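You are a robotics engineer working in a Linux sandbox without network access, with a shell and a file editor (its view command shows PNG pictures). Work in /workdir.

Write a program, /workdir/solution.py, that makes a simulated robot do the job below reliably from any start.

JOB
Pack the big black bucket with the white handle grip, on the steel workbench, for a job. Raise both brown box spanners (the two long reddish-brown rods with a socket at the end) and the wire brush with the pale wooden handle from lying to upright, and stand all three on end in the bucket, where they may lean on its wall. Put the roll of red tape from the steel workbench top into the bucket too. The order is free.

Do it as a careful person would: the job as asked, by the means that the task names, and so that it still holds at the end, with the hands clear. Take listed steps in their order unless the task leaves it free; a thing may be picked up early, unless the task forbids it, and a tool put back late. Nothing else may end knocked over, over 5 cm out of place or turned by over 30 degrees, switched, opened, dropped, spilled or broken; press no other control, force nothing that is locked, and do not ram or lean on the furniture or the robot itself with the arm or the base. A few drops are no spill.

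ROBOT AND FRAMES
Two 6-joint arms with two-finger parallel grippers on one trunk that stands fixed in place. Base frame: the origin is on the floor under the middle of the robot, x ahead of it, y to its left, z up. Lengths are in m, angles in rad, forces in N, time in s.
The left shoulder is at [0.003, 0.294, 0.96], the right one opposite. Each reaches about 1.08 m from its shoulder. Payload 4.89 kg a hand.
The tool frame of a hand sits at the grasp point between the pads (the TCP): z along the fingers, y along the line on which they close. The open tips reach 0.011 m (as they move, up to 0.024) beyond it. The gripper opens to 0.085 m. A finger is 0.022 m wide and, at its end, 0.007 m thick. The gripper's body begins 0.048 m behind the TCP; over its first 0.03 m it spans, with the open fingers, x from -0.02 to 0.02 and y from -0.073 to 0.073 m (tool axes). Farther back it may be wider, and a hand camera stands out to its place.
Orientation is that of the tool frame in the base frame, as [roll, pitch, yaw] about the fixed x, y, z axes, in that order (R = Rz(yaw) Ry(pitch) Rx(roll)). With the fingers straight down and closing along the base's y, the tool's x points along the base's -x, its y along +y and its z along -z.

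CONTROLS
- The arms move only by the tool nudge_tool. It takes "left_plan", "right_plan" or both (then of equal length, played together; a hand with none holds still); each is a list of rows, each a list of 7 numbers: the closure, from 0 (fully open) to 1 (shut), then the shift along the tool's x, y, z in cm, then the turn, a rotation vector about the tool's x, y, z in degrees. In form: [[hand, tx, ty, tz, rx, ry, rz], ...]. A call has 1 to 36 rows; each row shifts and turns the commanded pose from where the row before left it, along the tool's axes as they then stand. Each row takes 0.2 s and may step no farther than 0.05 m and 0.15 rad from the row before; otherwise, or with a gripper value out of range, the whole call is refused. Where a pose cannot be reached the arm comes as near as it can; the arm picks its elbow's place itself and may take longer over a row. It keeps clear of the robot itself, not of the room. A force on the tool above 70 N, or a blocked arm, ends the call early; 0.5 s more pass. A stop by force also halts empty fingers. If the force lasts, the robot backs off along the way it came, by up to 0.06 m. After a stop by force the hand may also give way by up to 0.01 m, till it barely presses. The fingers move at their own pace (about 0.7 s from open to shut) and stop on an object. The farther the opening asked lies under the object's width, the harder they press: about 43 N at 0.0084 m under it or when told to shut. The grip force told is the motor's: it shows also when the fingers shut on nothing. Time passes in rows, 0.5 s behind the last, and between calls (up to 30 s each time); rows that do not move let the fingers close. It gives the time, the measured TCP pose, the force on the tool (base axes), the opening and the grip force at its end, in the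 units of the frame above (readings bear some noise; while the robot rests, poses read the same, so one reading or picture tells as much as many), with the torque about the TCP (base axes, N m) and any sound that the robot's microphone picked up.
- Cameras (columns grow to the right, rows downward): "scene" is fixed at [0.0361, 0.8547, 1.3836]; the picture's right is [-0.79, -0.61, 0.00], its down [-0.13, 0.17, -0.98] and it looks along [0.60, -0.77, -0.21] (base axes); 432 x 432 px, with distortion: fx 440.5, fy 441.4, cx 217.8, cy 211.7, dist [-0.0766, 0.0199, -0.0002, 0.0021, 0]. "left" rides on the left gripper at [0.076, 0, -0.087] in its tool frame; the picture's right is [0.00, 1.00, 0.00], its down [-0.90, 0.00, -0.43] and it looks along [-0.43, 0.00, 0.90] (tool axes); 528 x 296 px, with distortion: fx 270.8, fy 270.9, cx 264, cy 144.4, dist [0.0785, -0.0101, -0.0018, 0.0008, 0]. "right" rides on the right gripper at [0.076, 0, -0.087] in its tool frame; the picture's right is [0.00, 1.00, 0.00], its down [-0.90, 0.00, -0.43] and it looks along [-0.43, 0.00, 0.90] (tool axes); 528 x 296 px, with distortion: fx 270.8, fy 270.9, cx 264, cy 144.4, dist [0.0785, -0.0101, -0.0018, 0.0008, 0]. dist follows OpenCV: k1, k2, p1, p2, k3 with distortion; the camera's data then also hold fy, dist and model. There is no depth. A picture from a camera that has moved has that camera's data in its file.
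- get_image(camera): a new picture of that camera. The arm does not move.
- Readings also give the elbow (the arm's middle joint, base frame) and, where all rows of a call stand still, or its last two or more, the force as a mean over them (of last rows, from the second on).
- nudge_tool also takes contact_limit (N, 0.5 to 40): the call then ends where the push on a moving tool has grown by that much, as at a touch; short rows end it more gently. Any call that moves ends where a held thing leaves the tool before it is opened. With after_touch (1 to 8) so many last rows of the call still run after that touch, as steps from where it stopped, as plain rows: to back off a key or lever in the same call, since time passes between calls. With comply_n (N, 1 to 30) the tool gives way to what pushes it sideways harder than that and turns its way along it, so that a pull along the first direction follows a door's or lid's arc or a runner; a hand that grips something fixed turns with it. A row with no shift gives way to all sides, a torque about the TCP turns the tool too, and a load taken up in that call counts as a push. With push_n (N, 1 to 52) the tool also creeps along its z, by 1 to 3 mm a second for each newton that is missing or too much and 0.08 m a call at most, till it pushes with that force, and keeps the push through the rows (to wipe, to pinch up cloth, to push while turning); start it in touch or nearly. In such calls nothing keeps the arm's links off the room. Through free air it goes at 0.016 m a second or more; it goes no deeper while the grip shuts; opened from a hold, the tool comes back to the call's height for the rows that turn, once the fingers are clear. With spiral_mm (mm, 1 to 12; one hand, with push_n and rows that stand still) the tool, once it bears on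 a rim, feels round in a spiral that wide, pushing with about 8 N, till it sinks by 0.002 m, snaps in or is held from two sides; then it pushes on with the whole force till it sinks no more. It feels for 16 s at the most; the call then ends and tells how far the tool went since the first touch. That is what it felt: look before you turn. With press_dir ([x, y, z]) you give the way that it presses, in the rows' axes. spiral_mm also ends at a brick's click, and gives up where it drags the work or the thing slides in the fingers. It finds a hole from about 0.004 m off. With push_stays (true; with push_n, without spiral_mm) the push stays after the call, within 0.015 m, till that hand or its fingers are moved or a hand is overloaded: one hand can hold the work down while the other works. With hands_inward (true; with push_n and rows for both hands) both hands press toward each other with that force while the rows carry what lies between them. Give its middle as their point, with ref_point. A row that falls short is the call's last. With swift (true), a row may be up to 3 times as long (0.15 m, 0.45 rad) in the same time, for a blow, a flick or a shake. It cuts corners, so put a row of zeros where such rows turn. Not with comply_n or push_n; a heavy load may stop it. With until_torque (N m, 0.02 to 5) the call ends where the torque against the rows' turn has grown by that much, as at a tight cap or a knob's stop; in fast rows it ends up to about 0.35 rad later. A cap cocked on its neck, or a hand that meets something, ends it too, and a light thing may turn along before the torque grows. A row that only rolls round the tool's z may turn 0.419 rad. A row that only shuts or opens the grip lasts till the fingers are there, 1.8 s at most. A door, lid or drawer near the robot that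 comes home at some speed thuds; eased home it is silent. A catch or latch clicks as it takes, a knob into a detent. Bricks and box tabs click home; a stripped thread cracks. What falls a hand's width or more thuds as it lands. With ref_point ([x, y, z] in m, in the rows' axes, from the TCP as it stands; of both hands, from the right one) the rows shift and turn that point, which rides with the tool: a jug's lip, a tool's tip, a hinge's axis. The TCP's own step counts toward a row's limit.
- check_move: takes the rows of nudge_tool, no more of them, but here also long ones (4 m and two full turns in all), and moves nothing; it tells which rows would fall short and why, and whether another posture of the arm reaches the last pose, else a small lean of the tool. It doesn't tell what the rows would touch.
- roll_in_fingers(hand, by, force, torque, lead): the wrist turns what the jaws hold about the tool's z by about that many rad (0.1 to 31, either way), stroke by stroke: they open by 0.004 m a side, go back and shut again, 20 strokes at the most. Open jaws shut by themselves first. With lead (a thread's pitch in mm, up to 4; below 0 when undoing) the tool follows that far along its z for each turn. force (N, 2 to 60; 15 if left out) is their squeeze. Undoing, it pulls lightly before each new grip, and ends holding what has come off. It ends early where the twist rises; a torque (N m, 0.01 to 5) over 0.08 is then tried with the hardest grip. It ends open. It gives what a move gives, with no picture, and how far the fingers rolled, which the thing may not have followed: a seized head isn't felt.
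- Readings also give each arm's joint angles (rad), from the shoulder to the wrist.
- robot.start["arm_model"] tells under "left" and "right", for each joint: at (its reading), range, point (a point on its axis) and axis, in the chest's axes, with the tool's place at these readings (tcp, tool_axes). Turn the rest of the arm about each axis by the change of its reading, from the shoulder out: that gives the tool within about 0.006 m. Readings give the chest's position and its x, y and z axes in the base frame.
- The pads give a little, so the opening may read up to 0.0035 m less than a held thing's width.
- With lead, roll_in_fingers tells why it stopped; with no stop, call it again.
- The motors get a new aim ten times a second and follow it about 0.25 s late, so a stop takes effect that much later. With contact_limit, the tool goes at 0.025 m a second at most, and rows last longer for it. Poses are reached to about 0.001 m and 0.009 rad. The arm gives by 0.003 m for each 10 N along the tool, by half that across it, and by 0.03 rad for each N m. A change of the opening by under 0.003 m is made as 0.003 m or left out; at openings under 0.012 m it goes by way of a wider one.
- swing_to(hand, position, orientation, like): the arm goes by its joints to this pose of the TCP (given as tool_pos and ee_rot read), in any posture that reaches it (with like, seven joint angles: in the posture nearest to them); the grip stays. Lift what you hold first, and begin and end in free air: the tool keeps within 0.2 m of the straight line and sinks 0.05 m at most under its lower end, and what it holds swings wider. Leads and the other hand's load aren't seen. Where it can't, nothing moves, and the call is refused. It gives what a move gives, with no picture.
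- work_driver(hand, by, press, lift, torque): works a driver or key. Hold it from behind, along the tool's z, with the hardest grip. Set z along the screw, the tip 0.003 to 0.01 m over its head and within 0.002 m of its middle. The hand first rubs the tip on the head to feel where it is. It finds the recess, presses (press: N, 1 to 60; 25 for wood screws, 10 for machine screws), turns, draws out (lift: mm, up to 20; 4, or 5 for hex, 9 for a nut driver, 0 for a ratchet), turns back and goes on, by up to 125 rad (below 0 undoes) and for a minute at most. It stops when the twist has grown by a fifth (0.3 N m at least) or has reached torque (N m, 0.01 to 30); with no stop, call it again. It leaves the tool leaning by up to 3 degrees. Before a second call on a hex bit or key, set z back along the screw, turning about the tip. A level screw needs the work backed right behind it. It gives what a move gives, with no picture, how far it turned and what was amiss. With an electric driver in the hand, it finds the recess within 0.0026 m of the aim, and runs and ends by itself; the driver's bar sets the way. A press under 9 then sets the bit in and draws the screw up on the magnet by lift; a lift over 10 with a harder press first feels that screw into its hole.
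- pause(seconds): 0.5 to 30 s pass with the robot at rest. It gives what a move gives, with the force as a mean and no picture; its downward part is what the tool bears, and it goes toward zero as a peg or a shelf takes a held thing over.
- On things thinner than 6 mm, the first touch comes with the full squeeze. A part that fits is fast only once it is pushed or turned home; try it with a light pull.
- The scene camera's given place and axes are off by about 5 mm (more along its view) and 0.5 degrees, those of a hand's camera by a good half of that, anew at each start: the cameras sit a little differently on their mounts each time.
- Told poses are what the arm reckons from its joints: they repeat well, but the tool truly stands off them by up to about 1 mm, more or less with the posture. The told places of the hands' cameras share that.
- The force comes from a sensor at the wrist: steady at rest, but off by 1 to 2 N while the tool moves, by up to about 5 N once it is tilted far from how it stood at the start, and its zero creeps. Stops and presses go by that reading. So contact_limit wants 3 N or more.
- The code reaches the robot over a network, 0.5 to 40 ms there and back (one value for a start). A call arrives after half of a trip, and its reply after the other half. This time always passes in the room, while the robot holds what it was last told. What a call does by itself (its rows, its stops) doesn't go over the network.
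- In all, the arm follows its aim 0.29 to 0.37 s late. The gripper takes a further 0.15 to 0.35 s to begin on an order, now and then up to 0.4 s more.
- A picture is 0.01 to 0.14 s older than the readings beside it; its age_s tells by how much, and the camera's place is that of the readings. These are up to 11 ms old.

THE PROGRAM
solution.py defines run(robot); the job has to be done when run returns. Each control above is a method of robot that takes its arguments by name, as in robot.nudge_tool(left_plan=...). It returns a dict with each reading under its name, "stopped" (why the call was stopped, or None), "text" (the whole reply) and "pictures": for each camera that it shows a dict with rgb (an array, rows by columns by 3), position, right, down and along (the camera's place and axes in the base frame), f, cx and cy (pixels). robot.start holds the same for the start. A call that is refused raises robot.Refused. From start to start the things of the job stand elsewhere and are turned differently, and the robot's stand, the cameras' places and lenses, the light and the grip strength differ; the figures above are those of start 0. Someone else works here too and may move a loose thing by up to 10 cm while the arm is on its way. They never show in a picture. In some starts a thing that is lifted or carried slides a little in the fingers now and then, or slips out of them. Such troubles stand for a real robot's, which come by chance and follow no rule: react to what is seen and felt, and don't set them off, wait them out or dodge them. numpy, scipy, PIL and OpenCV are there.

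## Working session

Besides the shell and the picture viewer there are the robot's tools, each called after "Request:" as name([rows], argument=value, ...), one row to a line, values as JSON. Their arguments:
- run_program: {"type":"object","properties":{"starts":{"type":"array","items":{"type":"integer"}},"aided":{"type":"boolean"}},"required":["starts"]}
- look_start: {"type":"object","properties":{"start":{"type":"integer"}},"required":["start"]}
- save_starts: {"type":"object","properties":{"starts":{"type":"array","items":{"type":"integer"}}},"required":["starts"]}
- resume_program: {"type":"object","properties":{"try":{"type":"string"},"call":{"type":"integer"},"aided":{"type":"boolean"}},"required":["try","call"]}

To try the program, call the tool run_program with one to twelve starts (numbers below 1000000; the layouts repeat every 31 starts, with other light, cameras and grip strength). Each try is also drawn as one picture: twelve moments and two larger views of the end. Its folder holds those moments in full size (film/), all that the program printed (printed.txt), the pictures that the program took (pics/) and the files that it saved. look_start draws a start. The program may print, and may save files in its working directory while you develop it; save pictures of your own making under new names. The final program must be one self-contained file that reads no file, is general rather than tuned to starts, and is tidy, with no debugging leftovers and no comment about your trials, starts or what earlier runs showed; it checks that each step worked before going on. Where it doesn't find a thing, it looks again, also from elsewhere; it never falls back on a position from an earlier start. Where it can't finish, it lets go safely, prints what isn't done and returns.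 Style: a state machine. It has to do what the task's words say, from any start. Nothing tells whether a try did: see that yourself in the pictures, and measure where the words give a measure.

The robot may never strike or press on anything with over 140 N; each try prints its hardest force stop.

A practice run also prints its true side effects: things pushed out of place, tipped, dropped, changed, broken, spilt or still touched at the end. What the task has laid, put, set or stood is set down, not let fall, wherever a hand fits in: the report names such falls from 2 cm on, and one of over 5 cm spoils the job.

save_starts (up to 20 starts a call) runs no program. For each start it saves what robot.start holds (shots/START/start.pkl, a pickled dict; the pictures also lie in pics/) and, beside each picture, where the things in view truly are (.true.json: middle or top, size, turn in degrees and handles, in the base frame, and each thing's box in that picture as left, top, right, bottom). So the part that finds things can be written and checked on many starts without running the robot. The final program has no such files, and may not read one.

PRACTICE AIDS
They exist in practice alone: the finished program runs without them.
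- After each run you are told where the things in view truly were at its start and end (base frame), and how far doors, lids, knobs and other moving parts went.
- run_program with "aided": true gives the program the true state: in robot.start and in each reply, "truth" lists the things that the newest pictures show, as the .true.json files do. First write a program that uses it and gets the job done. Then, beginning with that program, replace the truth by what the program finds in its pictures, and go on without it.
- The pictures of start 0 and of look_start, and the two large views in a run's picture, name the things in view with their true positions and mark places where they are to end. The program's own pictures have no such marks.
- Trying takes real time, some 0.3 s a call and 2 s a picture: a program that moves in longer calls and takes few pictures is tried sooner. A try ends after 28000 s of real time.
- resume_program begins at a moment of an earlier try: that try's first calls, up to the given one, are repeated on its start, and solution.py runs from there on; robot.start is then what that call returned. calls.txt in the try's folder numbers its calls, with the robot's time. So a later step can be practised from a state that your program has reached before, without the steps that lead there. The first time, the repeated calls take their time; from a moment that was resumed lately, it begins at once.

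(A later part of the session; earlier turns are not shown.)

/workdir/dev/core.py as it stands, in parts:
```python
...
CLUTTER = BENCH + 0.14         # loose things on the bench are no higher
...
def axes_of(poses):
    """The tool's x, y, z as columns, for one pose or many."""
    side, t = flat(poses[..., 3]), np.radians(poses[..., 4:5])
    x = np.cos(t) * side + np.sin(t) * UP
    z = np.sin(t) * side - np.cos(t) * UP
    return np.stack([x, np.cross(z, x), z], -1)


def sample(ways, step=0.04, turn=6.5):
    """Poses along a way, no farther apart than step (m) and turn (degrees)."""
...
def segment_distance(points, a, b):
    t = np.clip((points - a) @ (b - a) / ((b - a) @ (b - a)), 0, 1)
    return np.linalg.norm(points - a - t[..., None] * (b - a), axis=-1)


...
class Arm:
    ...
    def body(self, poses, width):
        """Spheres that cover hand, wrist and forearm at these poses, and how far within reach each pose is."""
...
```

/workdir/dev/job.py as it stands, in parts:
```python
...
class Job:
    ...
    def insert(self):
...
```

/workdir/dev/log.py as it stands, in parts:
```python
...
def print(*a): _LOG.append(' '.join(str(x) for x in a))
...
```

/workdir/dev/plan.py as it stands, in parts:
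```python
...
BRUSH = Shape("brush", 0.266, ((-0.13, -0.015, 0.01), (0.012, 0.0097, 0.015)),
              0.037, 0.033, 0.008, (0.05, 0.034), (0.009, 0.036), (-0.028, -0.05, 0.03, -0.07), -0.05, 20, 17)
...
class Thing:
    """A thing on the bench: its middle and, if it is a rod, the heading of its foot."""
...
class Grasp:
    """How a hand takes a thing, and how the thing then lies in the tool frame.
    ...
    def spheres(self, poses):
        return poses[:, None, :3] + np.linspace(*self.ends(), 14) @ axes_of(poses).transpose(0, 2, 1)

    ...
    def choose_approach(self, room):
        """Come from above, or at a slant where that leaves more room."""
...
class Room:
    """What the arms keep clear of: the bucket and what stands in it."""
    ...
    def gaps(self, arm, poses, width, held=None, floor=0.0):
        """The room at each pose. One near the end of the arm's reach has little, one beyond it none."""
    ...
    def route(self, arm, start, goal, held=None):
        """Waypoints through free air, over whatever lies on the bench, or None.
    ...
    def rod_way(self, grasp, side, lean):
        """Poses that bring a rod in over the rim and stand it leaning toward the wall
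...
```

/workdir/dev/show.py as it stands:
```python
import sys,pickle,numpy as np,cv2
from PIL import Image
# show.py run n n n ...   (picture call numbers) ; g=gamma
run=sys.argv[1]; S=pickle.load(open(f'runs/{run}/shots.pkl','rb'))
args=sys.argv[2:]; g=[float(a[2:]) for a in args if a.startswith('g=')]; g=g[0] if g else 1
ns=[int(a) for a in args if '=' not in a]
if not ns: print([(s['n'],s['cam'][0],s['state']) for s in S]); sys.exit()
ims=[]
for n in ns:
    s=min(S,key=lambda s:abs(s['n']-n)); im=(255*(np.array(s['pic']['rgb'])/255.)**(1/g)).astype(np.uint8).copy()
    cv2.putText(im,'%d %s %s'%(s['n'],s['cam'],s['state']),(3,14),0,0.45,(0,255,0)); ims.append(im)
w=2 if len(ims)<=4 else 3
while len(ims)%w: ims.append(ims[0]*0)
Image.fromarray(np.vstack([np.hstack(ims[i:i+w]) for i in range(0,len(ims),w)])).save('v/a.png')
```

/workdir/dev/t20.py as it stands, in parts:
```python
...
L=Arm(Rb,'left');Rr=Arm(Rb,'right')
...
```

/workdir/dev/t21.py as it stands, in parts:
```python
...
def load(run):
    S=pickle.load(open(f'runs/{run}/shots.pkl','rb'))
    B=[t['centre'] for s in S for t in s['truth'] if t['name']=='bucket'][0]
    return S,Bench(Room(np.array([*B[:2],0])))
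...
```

Request:
run_program(starts=[16,18,19,20,21,22,24,25,26,28,30,0], aided=true)

```text
start 16: the program ran to its end; ended at 567 s after 225 calls; force stops 0; side effects: none; picture: runs/016_start16/film.png
truly, at the start (base frame, m): box spanner middle [0.756, -0.401, 0.865], turned -89.0 degrees; bucket middle [0.71, 0.36, 0.982], turned -90.0 degrees; box spanner middle [0.765, -0.029, 0.865], turned -84.0 degrees; wire brush middle [0.684, -0.083, 0.87], turned 99.0 degrees; insulating tape middle [0.692, 0.104, 0.859], turned 0.0 degrees; bucket handle middle [0.577, 0.36, 1.088], turned to 93.0 degrees (shut 93.0, open -93.0)
truly, at the end (base frame, m): box spanner middle [0.756, 0.285, 1.007], turned 118.0 degrees; bucket middle [0.71, 0.36, 0.982], turned -90.0 degrees; box spanner middle [0.715, 0.447, 1.007], turned -91.0 degrees; wire brush middle [0.772, 0.375, 0.986], turned -165.0 degrees; insulating tape middle [0.69, 0.34, 0.863], turned 108.0 degrees; bucket handle middle [0.577, 0.36, 1.088], turned to 93.0 degrees (shut 93.0, open -93.0)
truly, parts that move: bucket handle turns from 93 (shut) to -93 (open) degrees: 93 at the start, 93 to 93 on the way, 93 at the end; bench vice jaw slides from 0 (shut) to 80 (open) mm: 60 at the start, 60 to 60 on the way, 60 at the end; ball valve lever turns from 0 (shut) to 90 (open) degrees: 0 at the start, 0 to 0 on the way, 0 at the end; left workbench drawer slides from 0 (shut) to 360 (open) mm: 0 at the start, 0 to 0 on the way, 0 at the end; right workbench drawer slides from 0 (shut) to 360 (open) mm: 0 at the start, 0 to 0 on the way, 0 at the end; carton flap turns from -90 (shut) to 172 (open) degrees: 115.6 at the start, 20 to 115.6 on the way, 20 at the end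; bench vice screw turns from 0 (shut) to 4800 (open) degrees: 3600 at the start, 3600 to 3600 on the way, 3600 at the end; carton flap turns from -90 (shut) to 172 (open) degrees: 115.6 at the start, 115.6 to 115.6 on the way, 115.6 at the end
packed 4 setbacks 2

start 18: the program ran to its end; ended at 512 s after 204 calls; force stops 0; side effects: none; picture: runs/016_start18/film.png
truly, at the start (base frame, m): box spanner middle [0.722, -0.454, 0.865], turned -113.0 degrees; bucket middle [0.66, 0.36, 0.982], turned -90.0 degrees; box spanner middle [0.704, -0.121, 0.865], turned -89.0 degrees; wire brush middle [0.64, -0.1, 0.87], turned 90.0 degrees; insulating tape middle [0.781, 0.018, 0.859], turned -96.0 degrees; bucket handle middle [0.527, 0.36, 1.088], turned to 93.0 degrees (shut 93.0, open -93.0)
truly, at the end (base frame, m): box spanner middle [0.661, 0.446, 1.006], turned -90.0 degrees; bucket middle [0.66, 0.36, 0.982], turned -90.0 degrees; box spanner middle [0.704, 0.286, 1.007], turned 121.0 degrees; wire brush middle [0.746, 0.38, 0.983], turned -165.0 degrees; insulating tape middle [0.626, 0.344, 0.863], turned -59.0 degrees; bucket handle middle [0.528, 0.36, 1.088], turned to 93.0 degrees (shut 93.0, open -93.0)
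truly, parts that move: bucket handle turns from 93 (shut) to -93 (open) degrees: 93 at the start, 93 to 93 on the way, 93 at the end; bench vice jaw slides from 0 (shut) to 80 (open) mm: 60 at the start, 60 to 60 on the way, 60 at the end; ball valve lever turns from 0 (shut) to 90 (open) degrees: 0 at the start, 0 to 0 on the way, 0 at the end; bench vice screw turns from 0 (shut) to 4800 (open) degrees: 3600 at the start, 3600 to 3600 on the way, 3600 at the end; carton flap turns from -90 (shut) to 172 (open) degrees: 115.6 at the start, 20 to 115.6 on the way, 20 at the end; carton flap turns from -90 (shut) to 172 (open) degrees: 115.6 at the start, 115.6 to 115.6 on the way, 115.6 at the end; carton flap turns from -90 (shut) to 172 (open) degrees: 125.5 at the start, 125.5 to 125.5 on the way, 125.5 at the end
packed 4 setbacks 1

start 19: the program ran to its end; ended at 467 s after 186 calls; force stops 0; side effects: none; picture: runs/016_start19/film.png
truly, at the start (base frame, m): box spanner middle [0.682, -0.456, 0.865], turned -118.0 degrees; bucket middle [0.66, 0.36, 0.982], turned -90.0 degrees; box spanner middle [0.76, -0.085, 0.865], turned -90.0 degrees; wire brush middle [0.653, -0.091, 0.87], turned -99.0 degrees; insulating tape middle [0.587, 0.109, 0.859], turned 100.0 degrees; bucket handle middle [0.527, 0.36, 1.088], turned to 93.0 degrees (shut 93.0, open -93.0)
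truly, at the end (base frame, m): box spanner middle [0.703, 0.286, 1.006], turned 121.0 degrees; bucket middle [0.66, 0.36, 0.982], turned -90.0 degrees; box spanner middle [0.66, 0.447, 1.006], turned -91.0 degrees; wire brush middle [0.748, 0.381, 0.983], turned -165.0 degrees; insulating tape middle [0.624, 0.335, 0.863], turned 94.0 degrees; bucket handle middle [0.527, 0.36, 1.088], turned to 93.0 degrees (shut 93.0, open -93.0); bench vice jaw middle [0.614, -0.68, 0.953], slid to 0.06 (shut 0.0, open 0.08)
truly, parts that move: bucket handle turns from 93 (shut) to -93 (open) degrees: 93 at the start, 93 to 93 on the way, 93 at the end; bench vice jaw slides from 0 (shut) to 80 (open) mm: 60 at the start, 60 to 60 on the way, 60 at the end; ball valve lever turns from 0 (shut) to 90 (open) degrees: 0 at the start, 0 to 0 on the way, 0 at the end; carton flap turns from -90 (shut) to 172 (open) degrees: 115.6 at the start, 20 to 115.6 on the way, 20 at the end; carton flap turns from -90 (shut) to 172 (open) degrees: 115.6 at the start, 115.6 to 115.6 on the way, 115.6 at the end; carton flap turns from -90 (shut) to 172 (open) degrees: 125.5 at the start, 125.5 to 125.5 on the way, 125.5 at the end
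packed 4 setbacks 0

start 20: the program ran to its end; ended at 515 s after 199 calls; force stops 0; side effects: none; picture: runs/016_start20/film.png
truly, at the start (base frame, m): box spanner middle [0.81, -0.465, 0.865], turned -90.0 degrees; bucket middle [0.71, 0.31, 0.982], turned -90.0 degrees; box spanner middle [0.81, -0.135, 0.865], turned -90.0 degrees; wire brush middle [0.673, -0.233, 0.87], turned 125.0 degrees; insulating tape middle [0.718, -0.057, 0.859], turned -107.0 degrees; bucket handle middle [0.577, 0.31, 1.088], turned to 93.0 degrees (shut 93.0, open -93.0)
truly, at the end (base frame, m): box spanner middle [0.69, 0.3, 0.979], turned -20.0 degrees; bucket middle [0.707, 0.31, 0.982], turned -91.0 degrees; box spanner middle [0.709, 0.397, 1.007], turned 92.0 degrees; wire brush middle [0.788, 0.331, 0.982], turned -165.0 degrees; insulating tape middle [0.676, 0.302, 0.863], turned 142.0 degrees; bucket handle middle [0.574, 0.313, 1.088], turned to 93.0 degrees (shut 93.0, open -93.0)
truly, parts that move: bucket handle turns from 93 (shut) to -93 (open) degrees: 93 at the start, 93 to 93 on the way, 93 at the end; bench vice jaw slides from 0 (shut) to 80 (open) mm: 60 at the start, 60 to 60 on the way, 60 at the end; ball valve lever turns from 0 (shut) to 90 (open) degrees: 0 at the start, 0 to 0 on the way, 0 at the end; carton flap turns from -90 (shut) to 172 (open) degrees: 115.6 at the start, 20 to 115.6 on the way, 115.6 at the end; bench vice screw turns from 0 (shut) to 4800 (open) degrees: 3600 at the start, 3600 to 3600 on the way, 3600 at the end; carton flap turns from -90 (shut) to 172 (open) degrees: 115.6 at the start, 115.6 to 115.6 on the way, 115.6 at the end; carton flap turns from -90 (shut) to 172 (open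) degrees: 125.5 at the start, 125.5 to 125.5 on the way, 125.5 at the end
packed 4 setbacks 1

start 21: the program ran to its end; ended at 499 s after 200 calls; force stops 0; side effects: none; picture: runs/016_start21/film.png
truly, at the start (base frame, m): box spanner middle [0.794, -0.405, 0.865], turned -102.0 degrees; bucket middle [0.71, 0.36, 0.982], turned -90.0 degrees; box spanner middle [0.826, -0.058, 0.865], turned -89.0 degrees; wire brush middle [0.697, -0.081, 0.87], turned -106.0 degrees; insulating tape middle [0.751, 0.135, 0.859], turned 130.0 degrees; bucket handle middle [0.577, 0.36, 1.088], turned to 93.0 degrees (shut 93.0, open -93.0)
truly, at the end (base frame, m): box spanner middle [0.756, 0.289, 1.006], turned 122.0 degrees; bucket middle [0.711, 0.362, 0.982], turned -89.0 degrees; box spanner middle [0.712, 0.448, 1.007], turned -89.0 degrees; wire brush middle [0.797, 0.386, 0.983], turned -165.0 degrees; insulating tape middle [0.678, 0.348, 0.863], turned 107.0 degrees; bucket handle middle [0.578, 0.359, 1.088], turned to 93.0 degrees (shut 93.0, open -93.0)
truly, parts that move: bucket handle turns from 93 (shut) to -93 (open) degrees: 93 at the start, 93 to 93 on the way, 93 at the end; bench vice jaw slides from 0 (shut) to 80 (open) mm: 60 at the start, 60 to 60 on the way, 60 at the end; ball valve lever turns from 0 (shut) to 90 (open) degrees: 0 at the start, 0 to 0 on the way, 0 at the end; carton flap turns from -90 (shut) to 172 (open) degrees: 115.6 at the start, 20 to 115.6 on the way, 20 at the end; carton flap turns from -90 (shut) to 172 (open) degrees: 115.6 at the start, 115.6 to 115.6 on the way, 115.6 at the end; carton flap turns from -90 (shut) to 172 (open) degrees: 125.5 at the start, 125.5 to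 125.5 on the way, 125.5 at the end
packed 4 setbacks 1

start 22: the program ran to its end; ended at 606 s after 245 calls; force stops 0; side effects: none; picture: runs/016_start22/film.png
truly, at the start (base frame, m): box spanner middle [0.849, -0.441, 0.865], turned -80.0 degrees; bucket middle [0.76, 0.36, 0.982], turned -90.0 degrees; box spanner middle [0.86, -0.085, 0.865], turned -90.0 degrees; wire brush middle [0.73, -0.146, 0.87], turned 95.0 degrees; insulating tape middle [0.754, 0.115, 0.859], turned 101.0 degrees; bucket handle middle [0.627, 0.36, 1.088], turned to 93.0 degrees (shut 93.0, open -93.0)
truly, at the end (base frame, m): box spanner middle [0.805, 0.285, 1.007], turned 120.0 degrees; bucket middle [0.759, 0.36, 0.982], turned -90.0 degrees; box spanner middle [0.851, 0.34, 1.008], turned 169.0 degrees; wire brush middle [0.764, 0.43, 0.986], turned -90.0 degrees; insulating tape middle [0.728, 0.347, 0.863], turned 17.0 degrees; bucket handle middle [0.627, 0.361, 1.088], turned to 93.0 degrees (shut 93.0, open -93.0)
truly, parts that move: bucket handle turns from 93 (shut) to -93 (open) degrees: 93 at the start, 93 to 93 on the way, 93 at the end; bench vice jaw slides from 0 (shut) to 80 (open) mm: 60 at the start, 60 to 60 on the way, 60 at the end; ball valve lever turns from 0 (shut) to 90 (open) degrees: 0 at the start, 0 to 0 on the way, 0 at the end; left workbench drawer slides from 0 (shut) to 360 (open) mm: 0 at the start, 0 to 0 on the way, 0 at the end; right workbench drawer slides from 0 (shut) to 360 (open) mm: 0 at the start, 0 to 0 on the way, 0 at the end; carton flap turns from -90 (shut) to 172 (open) degrees: 115.6 at the start, 20 to 115.6 on the way, 115.6 at the end; bench vice screw turns from 0 (shut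) to 4800 (open) degrees: 3600 at the start, 3600 to 3600 on the way, 3600 at the end; carton flap turns from -90 (shut) to 172 (open) degrees: 115.6 at the start, 115.6 to 115.6 on the way, 115.6 at the end
packed 4 setbacks 3

start 24: the program ran to its end; ended at 476 s after 187 calls; force stops 0; side effects: none; picture: runs/016_start24/film.png
truly, at the start (base frame, m): box spanner middle [0.709, -0.485, 0.865], turned -82.0 degrees; bucket middle [0.71, 0.31, 0.982], turned -90.0 degrees; box spanner middle [0.812, -0.158, 0.865], turned -86.0 degrees; wire brush middle [0.679, -0.156, 0.87], turned 90.0 degrees; insulating tape middle [0.659, 0.046, 0.859], turned 10.0 degrees; bucket handle middle [0.577, 0.31, 1.088], turned to 93.0 degrees (shut 93.0, open -93.0)
truly, at the end (base frame, m): box spanner middle [0.756, 0.235, 1.007], turned 121.0 degrees; bucket middle [0.71, 0.311, 0.982], turned -90.0 degrees; box spanner middle [0.714, 0.397, 1.007], turned -89.0 degrees; wire brush middle [0.799, 0.331, 0.984], turned -165.0 degrees; insulating tape middle [0.687, 0.292, 0.863], turned -59.0 degrees; bucket handle middle [0.577, 0.31, 1.088], turned to 93.0 degrees (shut 93.0, open -93.0)
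truly, parts that move: bucket handle turns from 93 (shut) to -93 (open) degrees: 93 at the start, 93 to 93 on the way, 93 at the end; bench vice jaw slides from 0 (shut) to 80 (open) mm: 60 at the start, 60 to 60 on the way, 60 at the end; ball valve lever turns from 0 (shut) to 90 (open) degrees: 0 at the start, 0 to 0 on the way, 0 at the end; left workbench drawer slides from 0 (shut) to 360 (open) mm: 0 at the start, 0 to 0 on the way, 0 at the end; right workbench drawer slides from 0 (shut) to 360 (open) mm: 0 at the start, 0 to 0 on the way, 0 at the end; carton flap turns from -90 (shut) to 172 (open) degrees: 115.6 at the start, 115.6 to 115.6 on the way, 115.6 at the end; carton flap turns from -90 (shut) to 172 (open) degrees: 115.6 at the start, 115.6 to 115.6 on the way, 115.6 at the end; carton flap turns from -90 (shut) to 172 (open) degrees: 125.5 at the start, 125.5 to 125.5 on the way, 125.5 at the end
packed 4 setbacks 0

start 25: the program ran to its end; ended at 467 s after 186 calls; force stops 0; side effects: none; picture: runs/016_start25/film.png
truly, at the start (base frame, m): box spanner middle [0.745, -0.403, 0.865], turned -101.0 degrees; bucket middle [0.66, 0.41, 0.982], turned -90.0 degrees; box spanner middle [0.76, -0.035, 0.865], turned -90.0 degrees; wire brush middle [0.691, -0.064, 0.87], turned 82.0 degrees; insulating tape middle [0.592, 0.175, 0.859], turned 178.0 degrees; bucket handle middle [0.527, 0.41, 1.088], turned to 93.0 degrees (shut 93.0, open -93.0)
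truly, at the end (base frame, m): box spanner middle [0.706, 0.336, 1.007], turned 122.0 degrees; bucket middle [0.66, 0.41, 0.982], turned -90.0 degrees; box spanner middle [0.663, 0.497, 1.007], turned -90.0 degrees; wire brush middle [0.748, 0.433, 0.984], turned -165.0 degrees; insulating tape middle [0.628, 0.396, 0.863], turned 139.0 degrees; bucket handle middle [0.527, 0.41, 1.088], turned to 93.0 degrees (shut 93.0, open -93.0); bench vice jaw middle [0.614, -0.63, 0.953], slid to 0.06 (shut 0.0, open 0.08); bench vice screw middle [0.474, -0.63, 0.874], turned to 3600.0 degrees (shut 0.0, open 4800.0)
truly, parts that move: bucket handle turns from 93 (shut) to -93 (open) degrees: 93 at the start, 93 to 93 on the way, 93 at the end; bench vice jaw slides from 0 (shut) to 80 (open) mm: 60 at the start, 60 to 60 on the way, 60 at the end; bench vice screw turns from 0 (shut) to 4800 (open) degrees: 3600 at the start, 3600 to 3600 on the way, 3600 at the end; ball valve lever turns from 0 (shut) to 90 (open) degrees: 0 at the start, 0 to 0 on the way, 0 at the end; carton flap turns from -90 (shut) to 172 (open) degrees: 115.6 at the start, 20 to 115.6 on the way, 20 at the end; carton flap turns from -90 (shut) to 172 (open) degrees: 115.6 at the start, 115.6 to 115.6 on the way, 115.6 at the end; carton flap turns from -90 (shut) to 172 (open) degrees: 125.5 at the start, 125.5 to 125.5 on the way, 125.5 at the end
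packed 4 setbacks 0

start 26: the program ran to its end; ended at 480 s after 186 calls; force stops 0; side effects: none; picture: runs/016_start26/film.png
truly, at the start (base frame, m): box spanner middle [0.76, -0.365, 0.865], turned -90.0 degrees; bucket middle [0.66, 0.41, 0.982], turned -90.0 degrees; box spanner middle [0.76, -0.035, 0.865], turned -90.0 degrees; wire brush middle [0.642, -0.095, 0.87], turned 112.0 degrees; insulating tape middle [0.621, 0.201, 0.859], turned 133.0 degrees; bucket handle middle [0.527, 0.41, 1.088], turned to 93.0 degrees (shut 93.0, open -93.0)
truly, at the end (base frame, m): box spanner middle [0.71, 0.331, 1.008], turned 120.0 degrees; bucket middle [0.66, 0.41, 0.982], turned -90.0 degrees; box spanner middle [0.66, 0.498, 1.007], turned 91.0 degrees; wire brush middle [0.748, 0.432, 0.983], turned -165.0 degrees; insulating tape middle [0.643, 0.386, 0.863], turned -18.0 degrees; bucket handle middle [0.527, 0.41, 1.088], turned to 93.0 degrees (shut 93.0, open -93.0); bench vice jaw middle [0.614, -0.63, 0.953], slid to 0.06 (shut 0.0, open 0.08); bench vice screw middle [0.474, -0.63, 0.874], turned to 3600.0 degrees (shut 0.0, open 4800.0)
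truly, parts that move: bucket handle turns from 93 (shut) to -93 (open) degrees: 93 at the start, 93 to 93 on the way, 93 at the end; bench vice jaw slides from 0 (shut) to 80 (open) mm: 60 at the start, 60 to 60 on the way, 60 at the end; bench vice screw turns from 0 (shut) to 4800 (open) degrees: 3600 at the start, 3600 to 3600 on the way, 3600 at the end; ball valve lever turns from 0 (shut) to 90 (open) degrees: 0 at the start, 0 to 0 on the way, 0 at the end; carton flap turns from -90 (shut) to 172 (open) degrees: 115.6 at the start, 20 to 115.6 on the way, 115.6 at the end; carton flap turns from -90 (shut) to 172 (open) degrees: 115.6 at the start, 115.6 to 115.6 on the way, 115.6 at the end; carton flap turns from -90 (shut) to 172 (open) degrees: 125.5 at the start, 125.5 to 125.5 on the way, 125.5 at the end
packed 4 setbacks 0

start 28: the program ran to its end; ended at 672 s after 267 calls; force stops 0; side effects: none; picture: runs/016_start28/film.png
truly, at the start (base frame, m): box spanner middle [0.812, -0.45, 0.865], turned -97.0 degrees; bucket middle [0.76, 0.36, 0.982], turned -90.0 degrees; box spanner middle [0.86, -0.085, 0.865], turned -90.0 degrees; wire brush middle [0.767, -0.098, 0.87], turned 93.0 degrees; insulating tape middle [0.741, 0.097, 0.859], turned -27.0 degrees; bucket handle middle [0.627, 0.36, 1.088], turned to 93.0 degrees (shut 93.0, open -93.0)
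truly, at the end (base frame, m): box spanner middle [0.805, 0.284, 1.007], turned 123.0 degrees; bucket middle [0.76, 0.36, 0.982], turned -90.0 degrees; box spanner middle [0.761, 0.448, 1.007], turned -92.0 degrees; wire brush middle [0.82, 0.375, 0.986], turned -165.0 degrees; insulating tape middle [0.728, 0.345, 0.863], turned -118.0 degrees; bucket handle middle [0.627, 0.36, 1.088], turned to 93.0 degrees (shut 93.0, open -93.0)
truly, parts that move: bucket handle turns from 93 (shut) to -93 (open) degrees: 93 at the start, 93 to 93 on the way, 93 at the end; bench vice jaw slides from 0 (shut) to 80 (open) mm: 60 at the start, 60 to 60 on the way, 60 at the end; ball valve lever turns from 0 (shut) to 90 (open) degrees: 0 at the start, 0 to 0 on the way, 0 at the end; left workbench drawer slides from 0 (shut) to 360 (open) mm: 0 at the start, 0 to 0 on the way, 0 at the end; right workbench drawer slides from 0 (shut) to 360 (open) mm: 0 at the start, 0 to 0 on the way, 0 at the end; carton flap turns from -90 (shut) to 172 (open) degrees: 115.6 at the start, 20 to 125.5 on the way, 20 at the end; bench vice screw turns from 0 (shut) to 4800 (open) degrees: 3600 at the start, 3600 to 3600 on the way, 3600 at the end; carton flap turns from -90 (shut) to 172 (open) degrees: 115.6 at the start, 115.6 to 115.6 on the way, 115.6 at the end
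packed 4 setbacks 3

start 30: the program ran to its end; ended at 646 s after 273 calls; force stops 0; side effects: none; picture: runs/016_start30/film.png
truly, at the start (base frame, m): box spanner middle [0.842, -0.462, 0.865], turned -82.0 degrees; bucket middle [0.76, 0.31, 0.982], turned -90.0 degrees; box spanner middle [0.86, -0.135, 0.865], turned -90.0 degrees; wire brush middle [0.77, -0.113, 0.87], turned 110.0 degrees; insulating tape middle [0.751, 0.111, 0.859], turned 12.0 degrees; bucket handle middle [0.627, 0.31, 1.088], turned to 93.0 degrees (shut 93.0, open -93.0)
truly, at the end (base frame, m): box spanner middle [0.807, 0.236, 1.007], turned 120.0 degrees; bucket middle [0.76, 0.31, 0.982], turned -90.0 degrees; box spanner middle [0.762, 0.396, 1.006], turned -86.0 degrees; wire brush middle [0.839, 0.33, 0.983], turned -156.0 degrees; insulating tape middle [0.728, 0.293, 0.863], turned -57.0 degrees; bucket handle middle [0.627, 0.31, 1.088], turned to 93.0 degrees (shut 93.0, open -93.0)
truly, parts that move: bucket handle turns from 93 (shut) to -93 (open) degrees: 93 at the start, 93 to 93 on the way, 93 at the end; bench vice jaw slides from 0 (shut) to 80 (open) mm: 60 at the start, 60 to 60 on the way, 60 at the end; ball valve lever turns from 0 (shut) to 90 (open) degrees: 0 at the start, 0 to 0 on the way, 0 at the end; carton flap turns from -90 (shut) to 172 (open) degrees: 115.6 at the start, 20 to 115.6 on the way, 115.6 at the end; bench vice screw turns from 0 (shut) to 4800 (open) degrees: 3600 at the start, 3600 to 3600 on the way, 3600 at the end; carton flap turns from -90 (shut) to 172 (open) degrees: 115.6 at the start, 115.6 to 115.6 on the way, 115.6 at the end; carton flap turns from -90 (shut) to 172 (open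) degrees: 125.5 at the start, 125.5 to 125.5 on the way, 125.5 at the end
packed 4 setbacks 5

start 0: the program ran to its end; ended at 513 s after 205 calls; force stops 0; side effects: none; picture: runs/016_start0/film.png
truly, at the start (base frame, m): box spanner middle [0.853, -0.445, 0.865], turned -89.0 degrees; bucket middle [0.76, 0.36, 0.982], turned -90.0 degrees; box spanner middle [0.86, -0.085, 0.865], turned -90.0 degrees; wire brush middle [0.718, -0.137, 0.87], turned -75.0 degrees; insulating tape middle [0.756, 0.062, 0.859], turned 81.0 degrees; bucket handle middle [0.627, 0.36, 1.088], turned to 93.0 degrees (shut 93.0, open -93.0)
truly, at the end (base frame, m): box spanner middle [0.806, 0.288, 1.006], turned 121.0 degrees; bucket middle [0.76, 0.36, 0.982], turned -90.0 degrees; box spanner middle [0.76, 0.448, 1.007], turned -87.0 degrees; wire brush middle [0.84, 0.38, 0.986], turned -173.0 degrees; insulating tape middle [0.726, 0.347, 0.863], turned -3.0 degrees; bucket handle middle [0.627, 0.36, 1.088], turned to 93.0 degrees (shut 93.0, open -93.0)
truly, parts that move: bucket handle turns from 93 (shut) to -93 (open) degrees: 93 at the start, 93 to 93 on the way, 93 at the end; bench vice jaw slides from 0 (shut) to 80 (open) mm: 60 at the start, 60 to 60 on the way, 60 at the end; ball valve lever turns from 0 (shut) to 90 (open) degrees: 0 at the start, 0 to 0 on the way, 0 at the end; left workbench drawer slides from 0 (shut) to 360 (open) mm: 0 at the start, 0 to 0 on the way, 0 at the end; right workbench drawer slides from 0 (shut) to 360 (open) mm: 0 at the start, 0 to 0 on the way, 0 at the end; carton flap turns from -90 (shut) to 172 (open) degrees: 115.6 at the start, 20 to 115.6 on the way, 115.6 at the end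; bench vice screw turns from 0 (shut) to 4800 (open) degrees: 3600 at the start, 3600 to 3600 on the way, 3600 at the end; carton flap turns from -90 (shut) to 172 (open) degrees: 115.6 at the start, 115.6 to 115.6 on the way, 115.6 at the end
packed 4 setbacks 1
```

```bash
cd /workdir; cut -c1-190 runs/016_start20/log.txt | sed -n '45,175p'
```

```text
      T 53 spanner [0.679, -0.414, 0.95] yaw -75.0 tilt 2 [0.932, 0.967]
[53 137s] sit_in_hand 2 fit 0.98 [ 2.  0. -6.]
   .. touch 55 stopped in row 10 (right hand): the force on the tool change [0.6802, -0.4183, 0.8789] [-0.1, -0.7, -1.9]
      T 58 spanner [0.679, -0.413, 0.865] yaw -75.0 tilt 0 [0.849, 0.881]
[58 147s] find_again over spanner (0.677 -0.418) 105 s0.73 [-3.  1.]
[58 147s] == approach
[62 157s] find_again over spanner (0.682 -0.416) 105 s0.79 [5. 2.]
[62 157s] find ['spanner (0.682 -0.416) 105 s0.79']
[62 157s] == grip
[64 163s] find_again close spanner (0.681 -0.417) 105 s0.81 [-1. -0.]
[66 168s] open_to width 0.0184 at [  0.674  -0.392   0.879 285.423  39.992]
[66 168s] == carry
      T 68 spanner [0.655, -0.381, 1.054] yaw -75.0 tilt 2 [1.038, 1.07]
[68 170s] sit_in_hand 2 fit 0.82 [ 0.  0. -0.]
[68 170s] way_in [  0.747   0.249   1.036 120.    -36.   ] room 0.021
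[69 177s] == insert
      T 70 spanner [0.687, 0.3, 1.344] yaw 120.0 tilt 86 [1.188, 1.499]
[70 177s] sit_in_hand 4 fit 0.81 [-3.  0.  2.]
[70 177s] way_in [  0.747   0.249   1.036 120.    -36.   ] room 0.021
      T 72 spanner [0.728, 0.28, 1.144] yaw 120.0 tilt 83 [0.988, 1.3]
[72 186s] sit_in_hand -2 fit 0.84 [0. 0. 1.]
   .. touch 73 stopped in row 17 (left hand): the force on the tool changed [0.7466, 0.249, 1.0325] [0.6, -3.1, -1.1]
[73 193s] == release
[75 197s] == inspect
      T 78 spanner [0.753, 0.235, 1.007] yaw 117.0 tilt 74 [0.854, 1.16]
[78 203s] find_bucket [0.71   0.3108] 0.66
[81 213s] find_bucket [0.7121 0.311 ] 0.66
[81 213s] tape [-0.033, -0.006, 0.871] 0.96
[81 213s] rod spanner [[0.023, -0.04, 0.86], [0.067, -0.12, 1.14]] 0.98
[81 213s] == survey
[88 227s] find ['spanner (0.814 -0.142) 90 s0.74']
[88 227s] find ['brush (0.676 -0.243) 125 s0.79']
[88 227s] == choose
[88 227s] plan right spanner (0.814 -0.142) 90 s0.74 [ 0.814 -0.142  0.879 89.6   20.   ] place 0.0 open 0.032 room 0.152 fingers 0.006 -> spanner (0.755 0.001) 55 s0.74
[88 227s] == approach
[91 234s] find_again over spanner (0.807 -0.140) 90 s0.82 [-7.  2.]
[91 234s] find ['spanner (0.807 -0.139) 90 s0.79']
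[91 234s] == grip
[93 240s] find_again close spanner (0.808 -0.140) 90 s0.90 [ 0. -0.]
[95 245s] open_to width 0.0184 at [ 0.807 -0.141  0.879 89.981 19.767]
[95 245s] == relay
      T 98 spanner [0.757, 0.005, 1.053] yaw -125.0 tilt 4 [1.035, 1.071]
[98 249s] sit_in_hand 0 fit 1.00 [ 2.  0. -4.]
   .. touch 100 stopped in row 10 (right hand): the force on the tool change [0.756, 0.0008, 0.8804] [0.7, 0.2, -2.3]
      T 103 spanner [0.759, 0.005, 0.865] yaw -125.0 tilt 0 [0.849, 0.881]
[103 259s] find_again over spanner (0.756 0.004) 55 s0.77 [1. 3.]
[103 259s] == approach
[107 270s] find_again over spanner (0.759 0.007) 55 s0.85 [3. 2.]
[107 270s] find ['spanner (0.762 0.010) 55 s0.84']
[107 270s] == grip
[109 277s] find_again close spanner (0.761 0.005) 55 s0.86 [ 2. -1.]
[111 282s] open_to width 0.0184 at [ 0.747 -0.016  0.878 54.96  39.993]
[111 282s] == carry
   !! call 112 stopped in row 7 (left hand): the held thing left the tool;  [0.7459, -0.0157, 1.0049] [0.8, 0.9, 1.6]
Setback: stopped in row 7 (left hand): the held thing left the tool; the commanded pose is now the measured one
[112 284s] == recover
[115 287s] == inspect
[118 292s] find_bucket [0.7102 0.3106] 0.65
[121 302s] find_bucket [0.7123 0.3101] 0.65
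[121 302s] tape [-0.033, -0.006, 0.871] 0.94
[121 302s] rod spanner [[0.021, -0.036, 0.86], [0.065, -0.122, 1.138]] 0.91
[121 302s] rod spanner [[-0.035, 0.001, 0.86], [0.054, -0.094, 1.124]] 0.00
[121 302s] == survey
[128 314s] find ['spanner (0.761 -0.004) 56 s0.79']
[128 314s] find ['brush (0.675 -0.242) 125 s0.79']
[128 314s] == choose
[128 314s] plan left spanner (0.761 -0.004) 56 s0.79 [ 0.747 -0.024  0.879 56.    40.   ] place -0.025 open 0.044 room 0.071 fingers 0.093 -> None
[128 314s] == approach
[132 326s] find_again over spanner (0.760 0.005) 56 s0.85 [-2.  8.]
[132 326s] find ['spanner (0.759 0.004) 56 s0.84']
[132 326s] == grip
[134 333s] find_again close spanner (0.760 0.005) 55 s0.86 [0. 0.]
[136 337s] open_to width 0.0184 at [ 0.745 -0.016  0.879 55.158 39.935]
[136 337s] == carry
      T 138 spanner [0.759, 0.005, 1.054] yaw -124.0 tilt 2 [1.038, 1.07]
[138 340s] sit_in_hand 2 fit 1.07 [-0. -0.  0.]
[138 340s] way_in [  0.711   0.382   1.036 270.    -36.   ] room 0.021
[140 350s] == insert
      T 141 spanner [0.688, 0.319, 1.341] yaw 56.0 tilt 86 [1.186, 1.497]
[141 350s] sit_in_hand -0 fit 0.97 [-4. -0.  6.]
[141 350s] way_in [  0.711   0.382   1.036 270.    -36.   ] room 0.021
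      T 143 spanner [0.711, 0.345, 1.142] yaw 89.0 tilt 82 [0.986, 1.297]
[143 358s] sit_in_hand 0 fit 0.81 [-1. -0.  1.]
   .. touch 144 stopped in row 17 (left hand): the force on the tool changed [0.7114, 0.3817, 1.0358] [1.6, 2.4, -0.5]
[144 365s] == release
[146 369s] == inspect
      T 150 spanner [0.71, 0.398, 1.007] yaw 93.0 tilt 73 [0.854, 1.159]
[150 380s] find_bucket [0.7105 0.3107] 0.68
[153 390s] find_bucket [0.7119 0.3102] 0.66
[153 390s] tape [-0.033, -0.006, 0.871] 0.95
[153 390s] rod spanner [[0.015, -0.032, 0.86], [0.068, -0.118, 1.136]] 0.96
[153 390s] rod spanner [[-0.004, 0.044, 0.86], [0.003, 0.134, 1.14]] 0.76
[153 390s] == survey
[160 403s] find ['brush (0.677 -0.243) 126 s0.78']
[160 403s] == choose
[160 403s] plan right brush (0.677 -0.243) 126 s0.78 [  0.693  -0.266   0.891 125.6    20.   ] place -0.028 open 0.05 room 0.276 fingers 0.035 -> brush (0.740 0.000) 55 s0.78
[160 403s] == approach
[163 410s] find_again over brush (0.675 -0.242) 125 s0.89 [-2.  1.]
[163 410s] find ['brush (0.675 -0.242) 126 s0.89', 'brush BACK (0.594 -0.135) 249 s0.63', 'brush BACK (0.594 -0.141) 264 s0.60']
[163 410s] == grip
[165 417s] find_again close brush (0.675 -0.242) 125 s0.85 [0. 0.]
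[167 421s] open_to width 0.0192 at [  0.691  -0.265   0.891 125.274  20.397]
[167 421s] == relay
      T 170 brush [0.744, 0.008, 1.059] yaw 55.0 tilt 1 [1.037, 1.081]
[170 427s] sit_in_hand -2 fit 0.73 [ 7. -0.  0.]
   .. touch 172 stopped in row 10 (right hand): the force on the tool change [0.7249, -0.0225, 0.8907] [0.4, 0.0, -0.4]
      T 175 brush [0.746, 0.008, 0.87] yaw 55.0 tilt 0 [0.85, 0.89]
[175 438s] find_again over brush (0.741 0.005) 55 s0.87 [1. 5.]
[175 438s] == approach
[179 449s] find_again over brush (0.743 0.005) 55 s0.93 [ 2. -0.]
[179 449s] find ['brush (0.742 0.004) 55 s0.93']
[179 449s] == grip
[181 456s] find_again close brush (0.743 0.005) 55 s0.76 [ 0. -0.]
[183 461s] open_to width 0.0199 at [ 0.715 -0.036  0.89  55.427 39.706]
[183 461s] == carry
[185 463s] sit_in_hand 0 fit 0.71 [5. 0. 3.]
[185 463s] way_in [  0.782   0.329   1.035 195.    -33.   ] room 0.020
[186 471s] == insert
      T 187 spanner [0.691, 0.302, 0.979] yaw -22.0 tilt 132 [0.853, 1.105]
      T 187 bucket [0.707, 0.31, 0.982] yaw -91.0 tilt 0 [0.85, 1.115]
      T 187 brush [0.697, 0.315, 1.315] yaw -164.0 tilt 82 [1.181, 1.45]
[187 471s] sit_in_hand -6 fit 0.69 [ 3.  0. -2.]
[187 471s] way_in [  0.782   0.329   1.035 195.    -33.   ] room 0.020
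      T 189 brush [0.74, 0.317, 1.114] yaw -163.0 tilt 74 [0.981, 1.248]
[189 480s] sit_in_hand -8 fit 0.77 [ 4.  0. -2.]
   .. touch 190 stopped in row 17 (left hand): the force on the tool changed [0.7797, 0.3288, 1.039] [1.4, 0.5, 2.6]
[190 487s] == release
[192 491s] == inspect
      T 195 brush [0.788, 0.331, 0.982] yaw -165.0 tilt 66 [0.853, 1.111]
[195 498s] find_bucket [0.7085 0.3104] 0.63
[198 509s] find_bucket [0.7104 0.3104] 0.63
```

View /workdir/runs/016_start20/film.png

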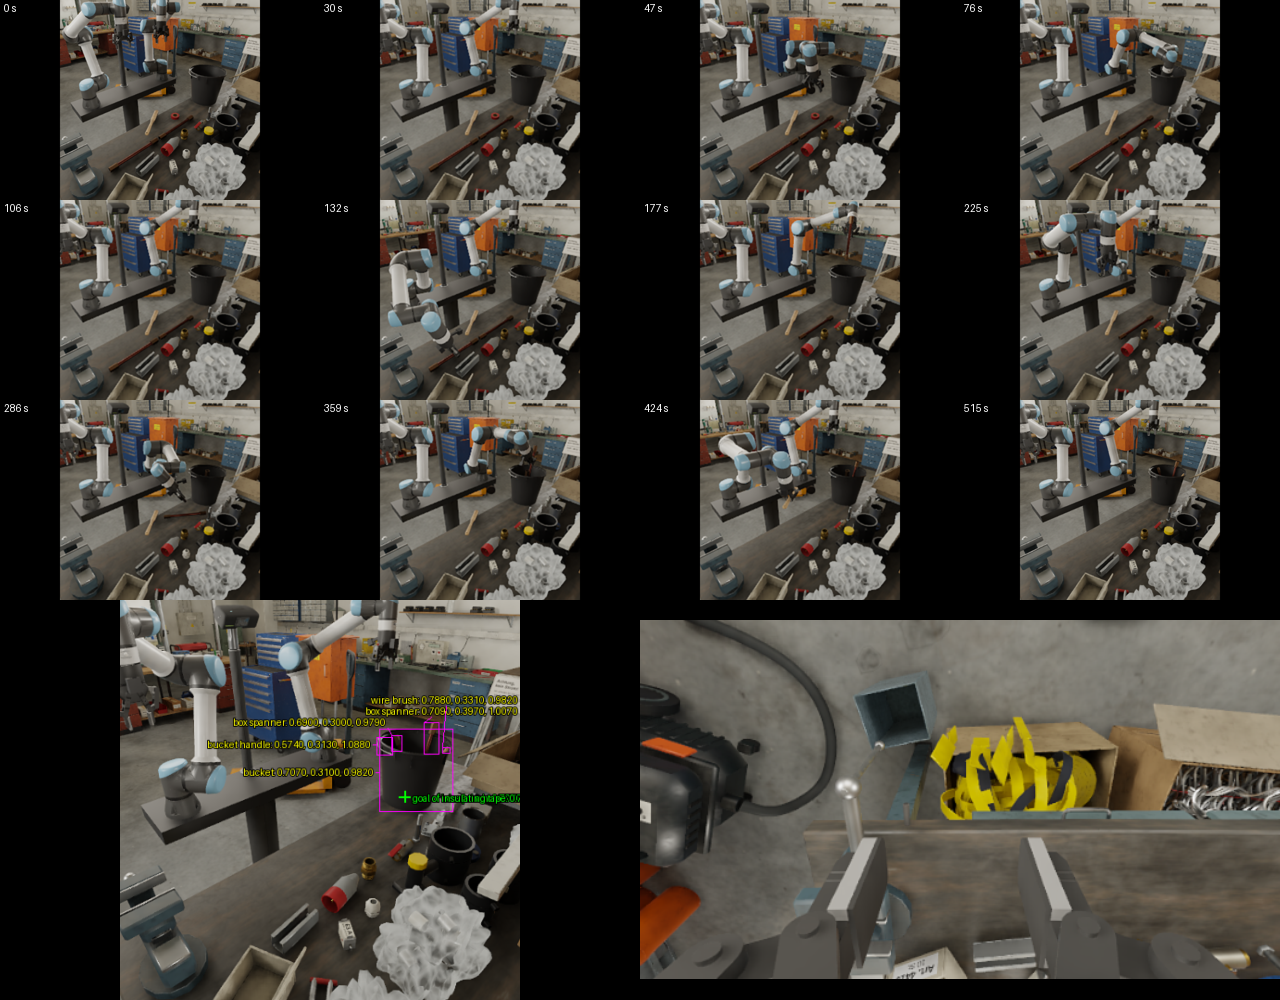

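```bash
cd /workdir; python3 - <<'E'
import pickle,numpy as np
S=pickle.load(open('runs/016_start20/shots.pkl','rb'))
for s in S:
    if 150<=s['n']<=198: print(s['n'],s['cam'],s['state'],np.round(s['pos'],3),[(t['name'][:6],t['centre']) for t in s['truth'] if t['name'] in('box spanner','bucket')])
E
sed -n '153,187p' runs/016_start20/calls.txt | cut -c1-120; ls runs/016_start20/film; python3 dev/show.py 016_start20 153 160 170 175 179 185 187 195 198 g=1.2
```

```text
150 left inspect [0.668 0.288 1.369] [('box sp', [0.753, 0.235, 1.007]), ('bucket', [0.709, 0.311, 0.982]), ('box sp', [0.71, 0.398, 1.007])]
153 left inspect [0.675 0.339 1.369] [('box sp', [0.753, 0.235, 1.007]), ('bucket', [0.709, 0.311, 0.982]), ('box sp', [0.71, 0.398, 1.007])]
156 right survey [ 0.66  -0.489  1.239] [('box sp', [0.753, 0.235, 1.007]), ('bucket', [0.709, 0.311, 0.982]), ('box sp', [0.71, 0.398, 1.007])]
158 right survey [ 0.66 -0.25  1.24] [('box sp', [0.753, 0.235, 1.007]), ('bucket', [0.709, 0.311, 0.982]), ('box sp', [0.71, 0.398, 1.007])]
160 right survey [ 0.627 -0.042  1.24 ] [('box sp', [0.753, 0.235, 1.007]), ('bucket', [0.709, 0.311, 0.982]), ('box sp', [0.71, 0.398, 1.007])]
163 right approach [ 0.692 -0.265  1.082] [('box sp', [0.753, 0.235, 1.007]), ('bucket', [0.709, 0.311, 0.982]), ('box sp', [0.71, 0.398, 1.007])]
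165 right grip [ 0.69  -0.264  0.942] [('box sp', [0.753, 0.235, 1.007]), ('bucket', [0.709, 0.311, 0.982]), ('box sp', [0.71, 0.398, 1.007])]
170 right relay [ 0.724 -0.022  1.081] [('box sp', [0.753, 0.235, 1.007]), ('bucket', [0.709, 0.311, 0.982]), ('box sp', [0.71, 0.398, 1.007])]
175 right relay [ 0.724 -0.022  1.081] [('box sp', [0.753, 0.235, 1.007]), ('bucket', [0.709, 0.311, 0.982]), ('box sp', [0.71, 0.398, 1.007])]
179 left approach [ 0.712 -0.036  1.081] [('box sp', [0.753, 0.235, 1.007]), ('bucket', [0.709, 0.311, 0.982]), ('box sp', [0.71, 0.398, 1.007])]
181 left grip [ 0.714 -0.036  0.941] [('box sp', [0.753, 0.235, 1.007]), ('bucket', [0.709, 0.311, 0.982]), ('box sp', [0.71, 0.398, 1.007])]
185 left carry [ 0.715 -0.036  1.081] [('box sp', [0.753, 0.235, 1.007]), ('bucket', [0.709, 0.311, 0.982]), ('box sp', [0.71, 0.398, 1.007])]
187 left insert [0.684 0.312 1.369] [('box sp', [0.691, 0.302, 0.979]), ('bucket', [0.707, 0.31, 0.982]), ('box sp', [0.709, 0.397, 1.007])]
189 left insert [0.734 0.316 1.169] [('box sp', [0.691, 0.302, 0.979]), ('bucket', [0.707, 0.31, 0.982]), ('box sp', [0.709, 0.397, 1.007])]
195 left inspect [0.668 0.288 1.368] [('box sp', [0.69, 0.3, 0.979]), ('bucket', [0.707, 0.31, 0.982]), ('box sp', [0.709, 0.397, 1.007])]
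198 left inspect [0.675 0.338 1.369] [('box sp', [0.69, 0.3, 0.979]), ('bucket', [0.707, 0.31, 0.982]), ('box sp', [0.709, 0.397, 1.007])]
153 390.4 s get_image
154 396.5 s nudge_tool
155 398.8 s nudge_tool
156 398.8 s get_image
157 400.7 s nudge_tool
158 400.7 s get_image
159 402.6 s nudge_tool
160 402.6 s get_image
161 406.7 s nudge_tool
162 410.1 s nudge_tool
163 410.1 s get_image
164 416.7 s nudge_tool
165 416.8 s get_image
166 419.6 s nudge_tool
167 421.3 s nudge_tool
168 423.8 s nudge_tool
169 426.9 s nudge_tool
170 426.9 s get_image
171 428.8 s nudge_tool
172 433.3 s nudge_tool
173 434.8 s nudge_tool
174 438.1 s nudge_tool
175 438.1 s get_image
176 442.9 s nudge_tool
177 444.3 s nudge_tool
178 449.2 s nudge_tool
179 449.2 s get_image
180 455.9 s nudge_tool
181 455.9 s get_image
182 458.7 s nudge_tool
183 460.9 s nudge_tool
184 463.3 s nudge_tool
185 463.4 s get_image
186 471.4 s nudge_tool
187 471.4 s get_image
00_0s.png
01_30s.png
02_47s.png
03_76s.png
04_106s.png
05_132s.png
06_177s.png
07_225s.png
08_286s.png
09_359s.png
10_424s.png
11_515s.png
```

View /workdir/v/a.png

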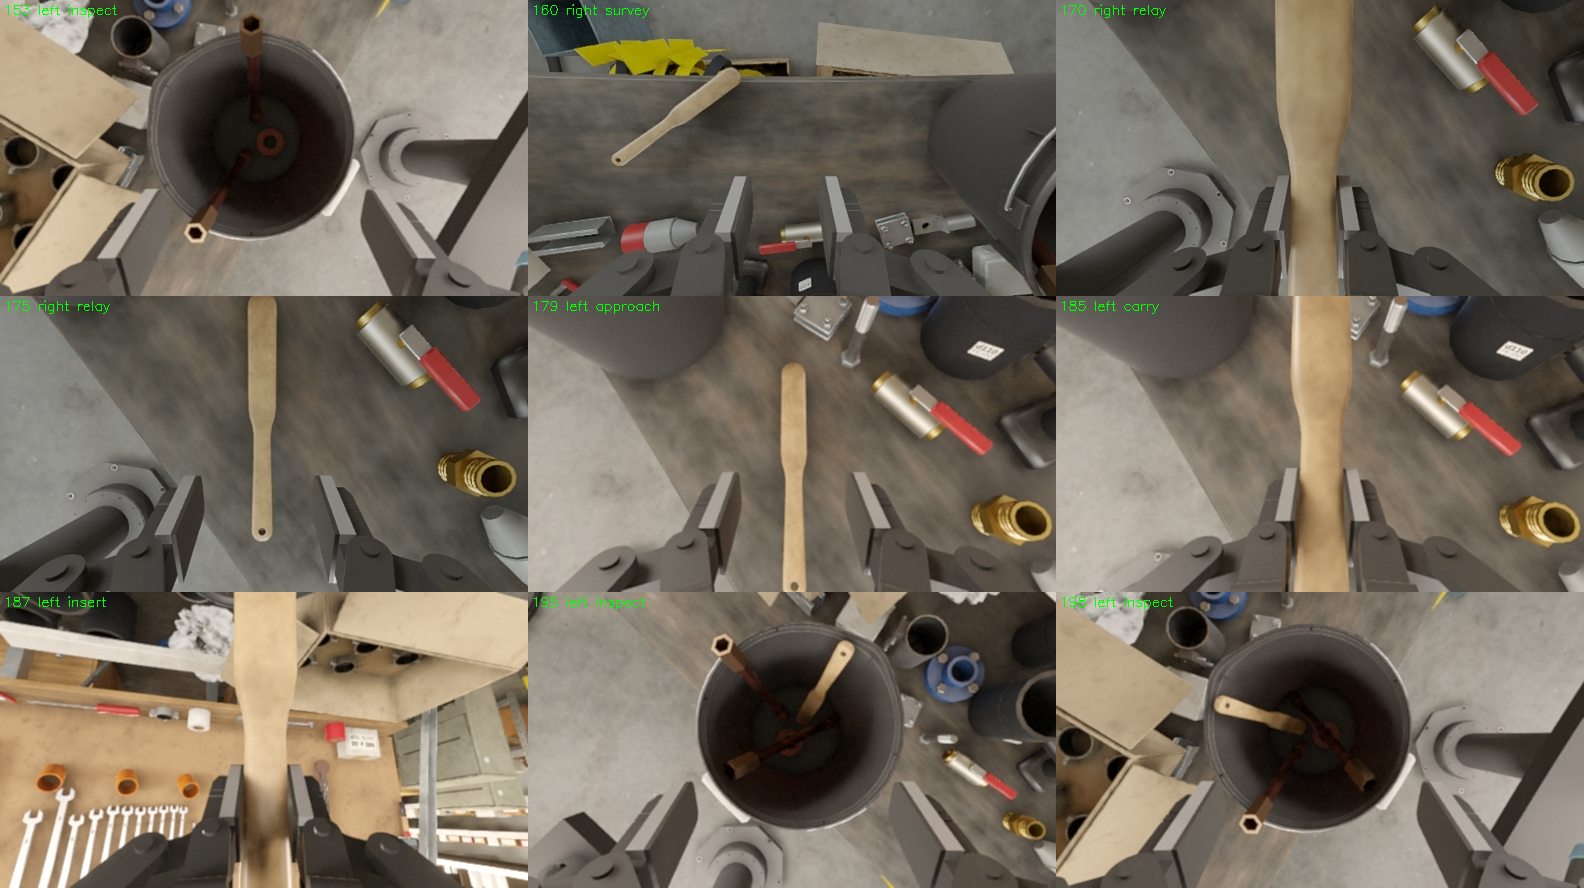

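```bash
cd /workdir; cat > dev/t26.py <<'E'
import sys;sys.path.insert(0,'dev')
from t20 import *
room=Room(np.array([.7112,.3104,0])); room.tape=np.array([-.033,-.006,.871])
room.standing=[(np.array([0.015,-0.032,0.86]),np.array([0.068,-0.118,1.136])),(np.array([-0.004,0.044,0.86]),np.array([0.003,0.134,1.14]))]
g=Grasp(L,Thing(BRUSH,(.743,.005),55.3),0,40,-.05,.05).choose_approach(room)
L.reading=dict(L.reading,left_gripper_width=.02)
ways,r=room.rod_way(g,15,17); print(np.round(g.over,3),np.round(ways[0],3))
w=room.route(L,g.over,ways[0],g); print(np.round(w,3))
P=sample([g.over,*w],.01,2); gp=room.gaps(L,P,.02,g,CLUTTER); print('planned',gp.min(),np.round(P[gp.argmin()],3))
top=np.array([.753,.235,1.007])+.155*np.array([np.cos(np.radians(-63))*np.cos(np.radians(74)),np.sin(np.radians(-63))*np.cos(np.radians(74)),np.sin(np.radians(74))]); print('true top',top,'model',room.bucket+room.standing[0][1])
a,b=2*np.array([.753,.235,1.007])-top,top
d=segment_distance(g.spheres(P),a,b); print('axis to axis',d.min(),np.unravel_index(d.argmin(),d.shape),len(P))
n=np.cross(g.forward,[0,1,0]); br=P[:,None,:3]+(g.centre+np.linspace(.01,.125,6)[:,None]*g.forward+.033*n)@axes_of(P).transpose(0,2,1); print('bristle tips to axis',segment_distance(br,a,b).min())
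c,rad,_=L.body(P,.02); print('arm',(segment_distance(c,a,b)-rad).min())
E
python3 dev/t26.py
```

```text
[ 7.150e-01 -3.600e-02  1.081e+00  5.530e+01  4.000e+01] [  0.686   0.312   1.368 195.    -46.   ]
[[ 6.48000e-01  5.60000e-02  1.23300e+00  2.74370e+01  4.08580e+01]
 [ 6.83000e-01  2.56000e-01  1.33500e+00  1.44772e+02 -2.51740e+01]
 [ 6.86000e-01  3.12000e-01  1.36800e+00  1.95000e+02 -4.60000e+01]]
planned 0.043320290428853686 [ 6.9700e-01 -1.2000e-02  1.1210e+00  4.7968e+01  4.0226e+01]
true top [0.77239619 0.19693282 1.15599556] model [0.7792 0.1924 1.136 ]
axis to axis 0.05825373729364435 (np.int64(29), np.int64(0)) 116
bristle tips to axis 0.024935655328247625
arm 0.14084260571935422
```

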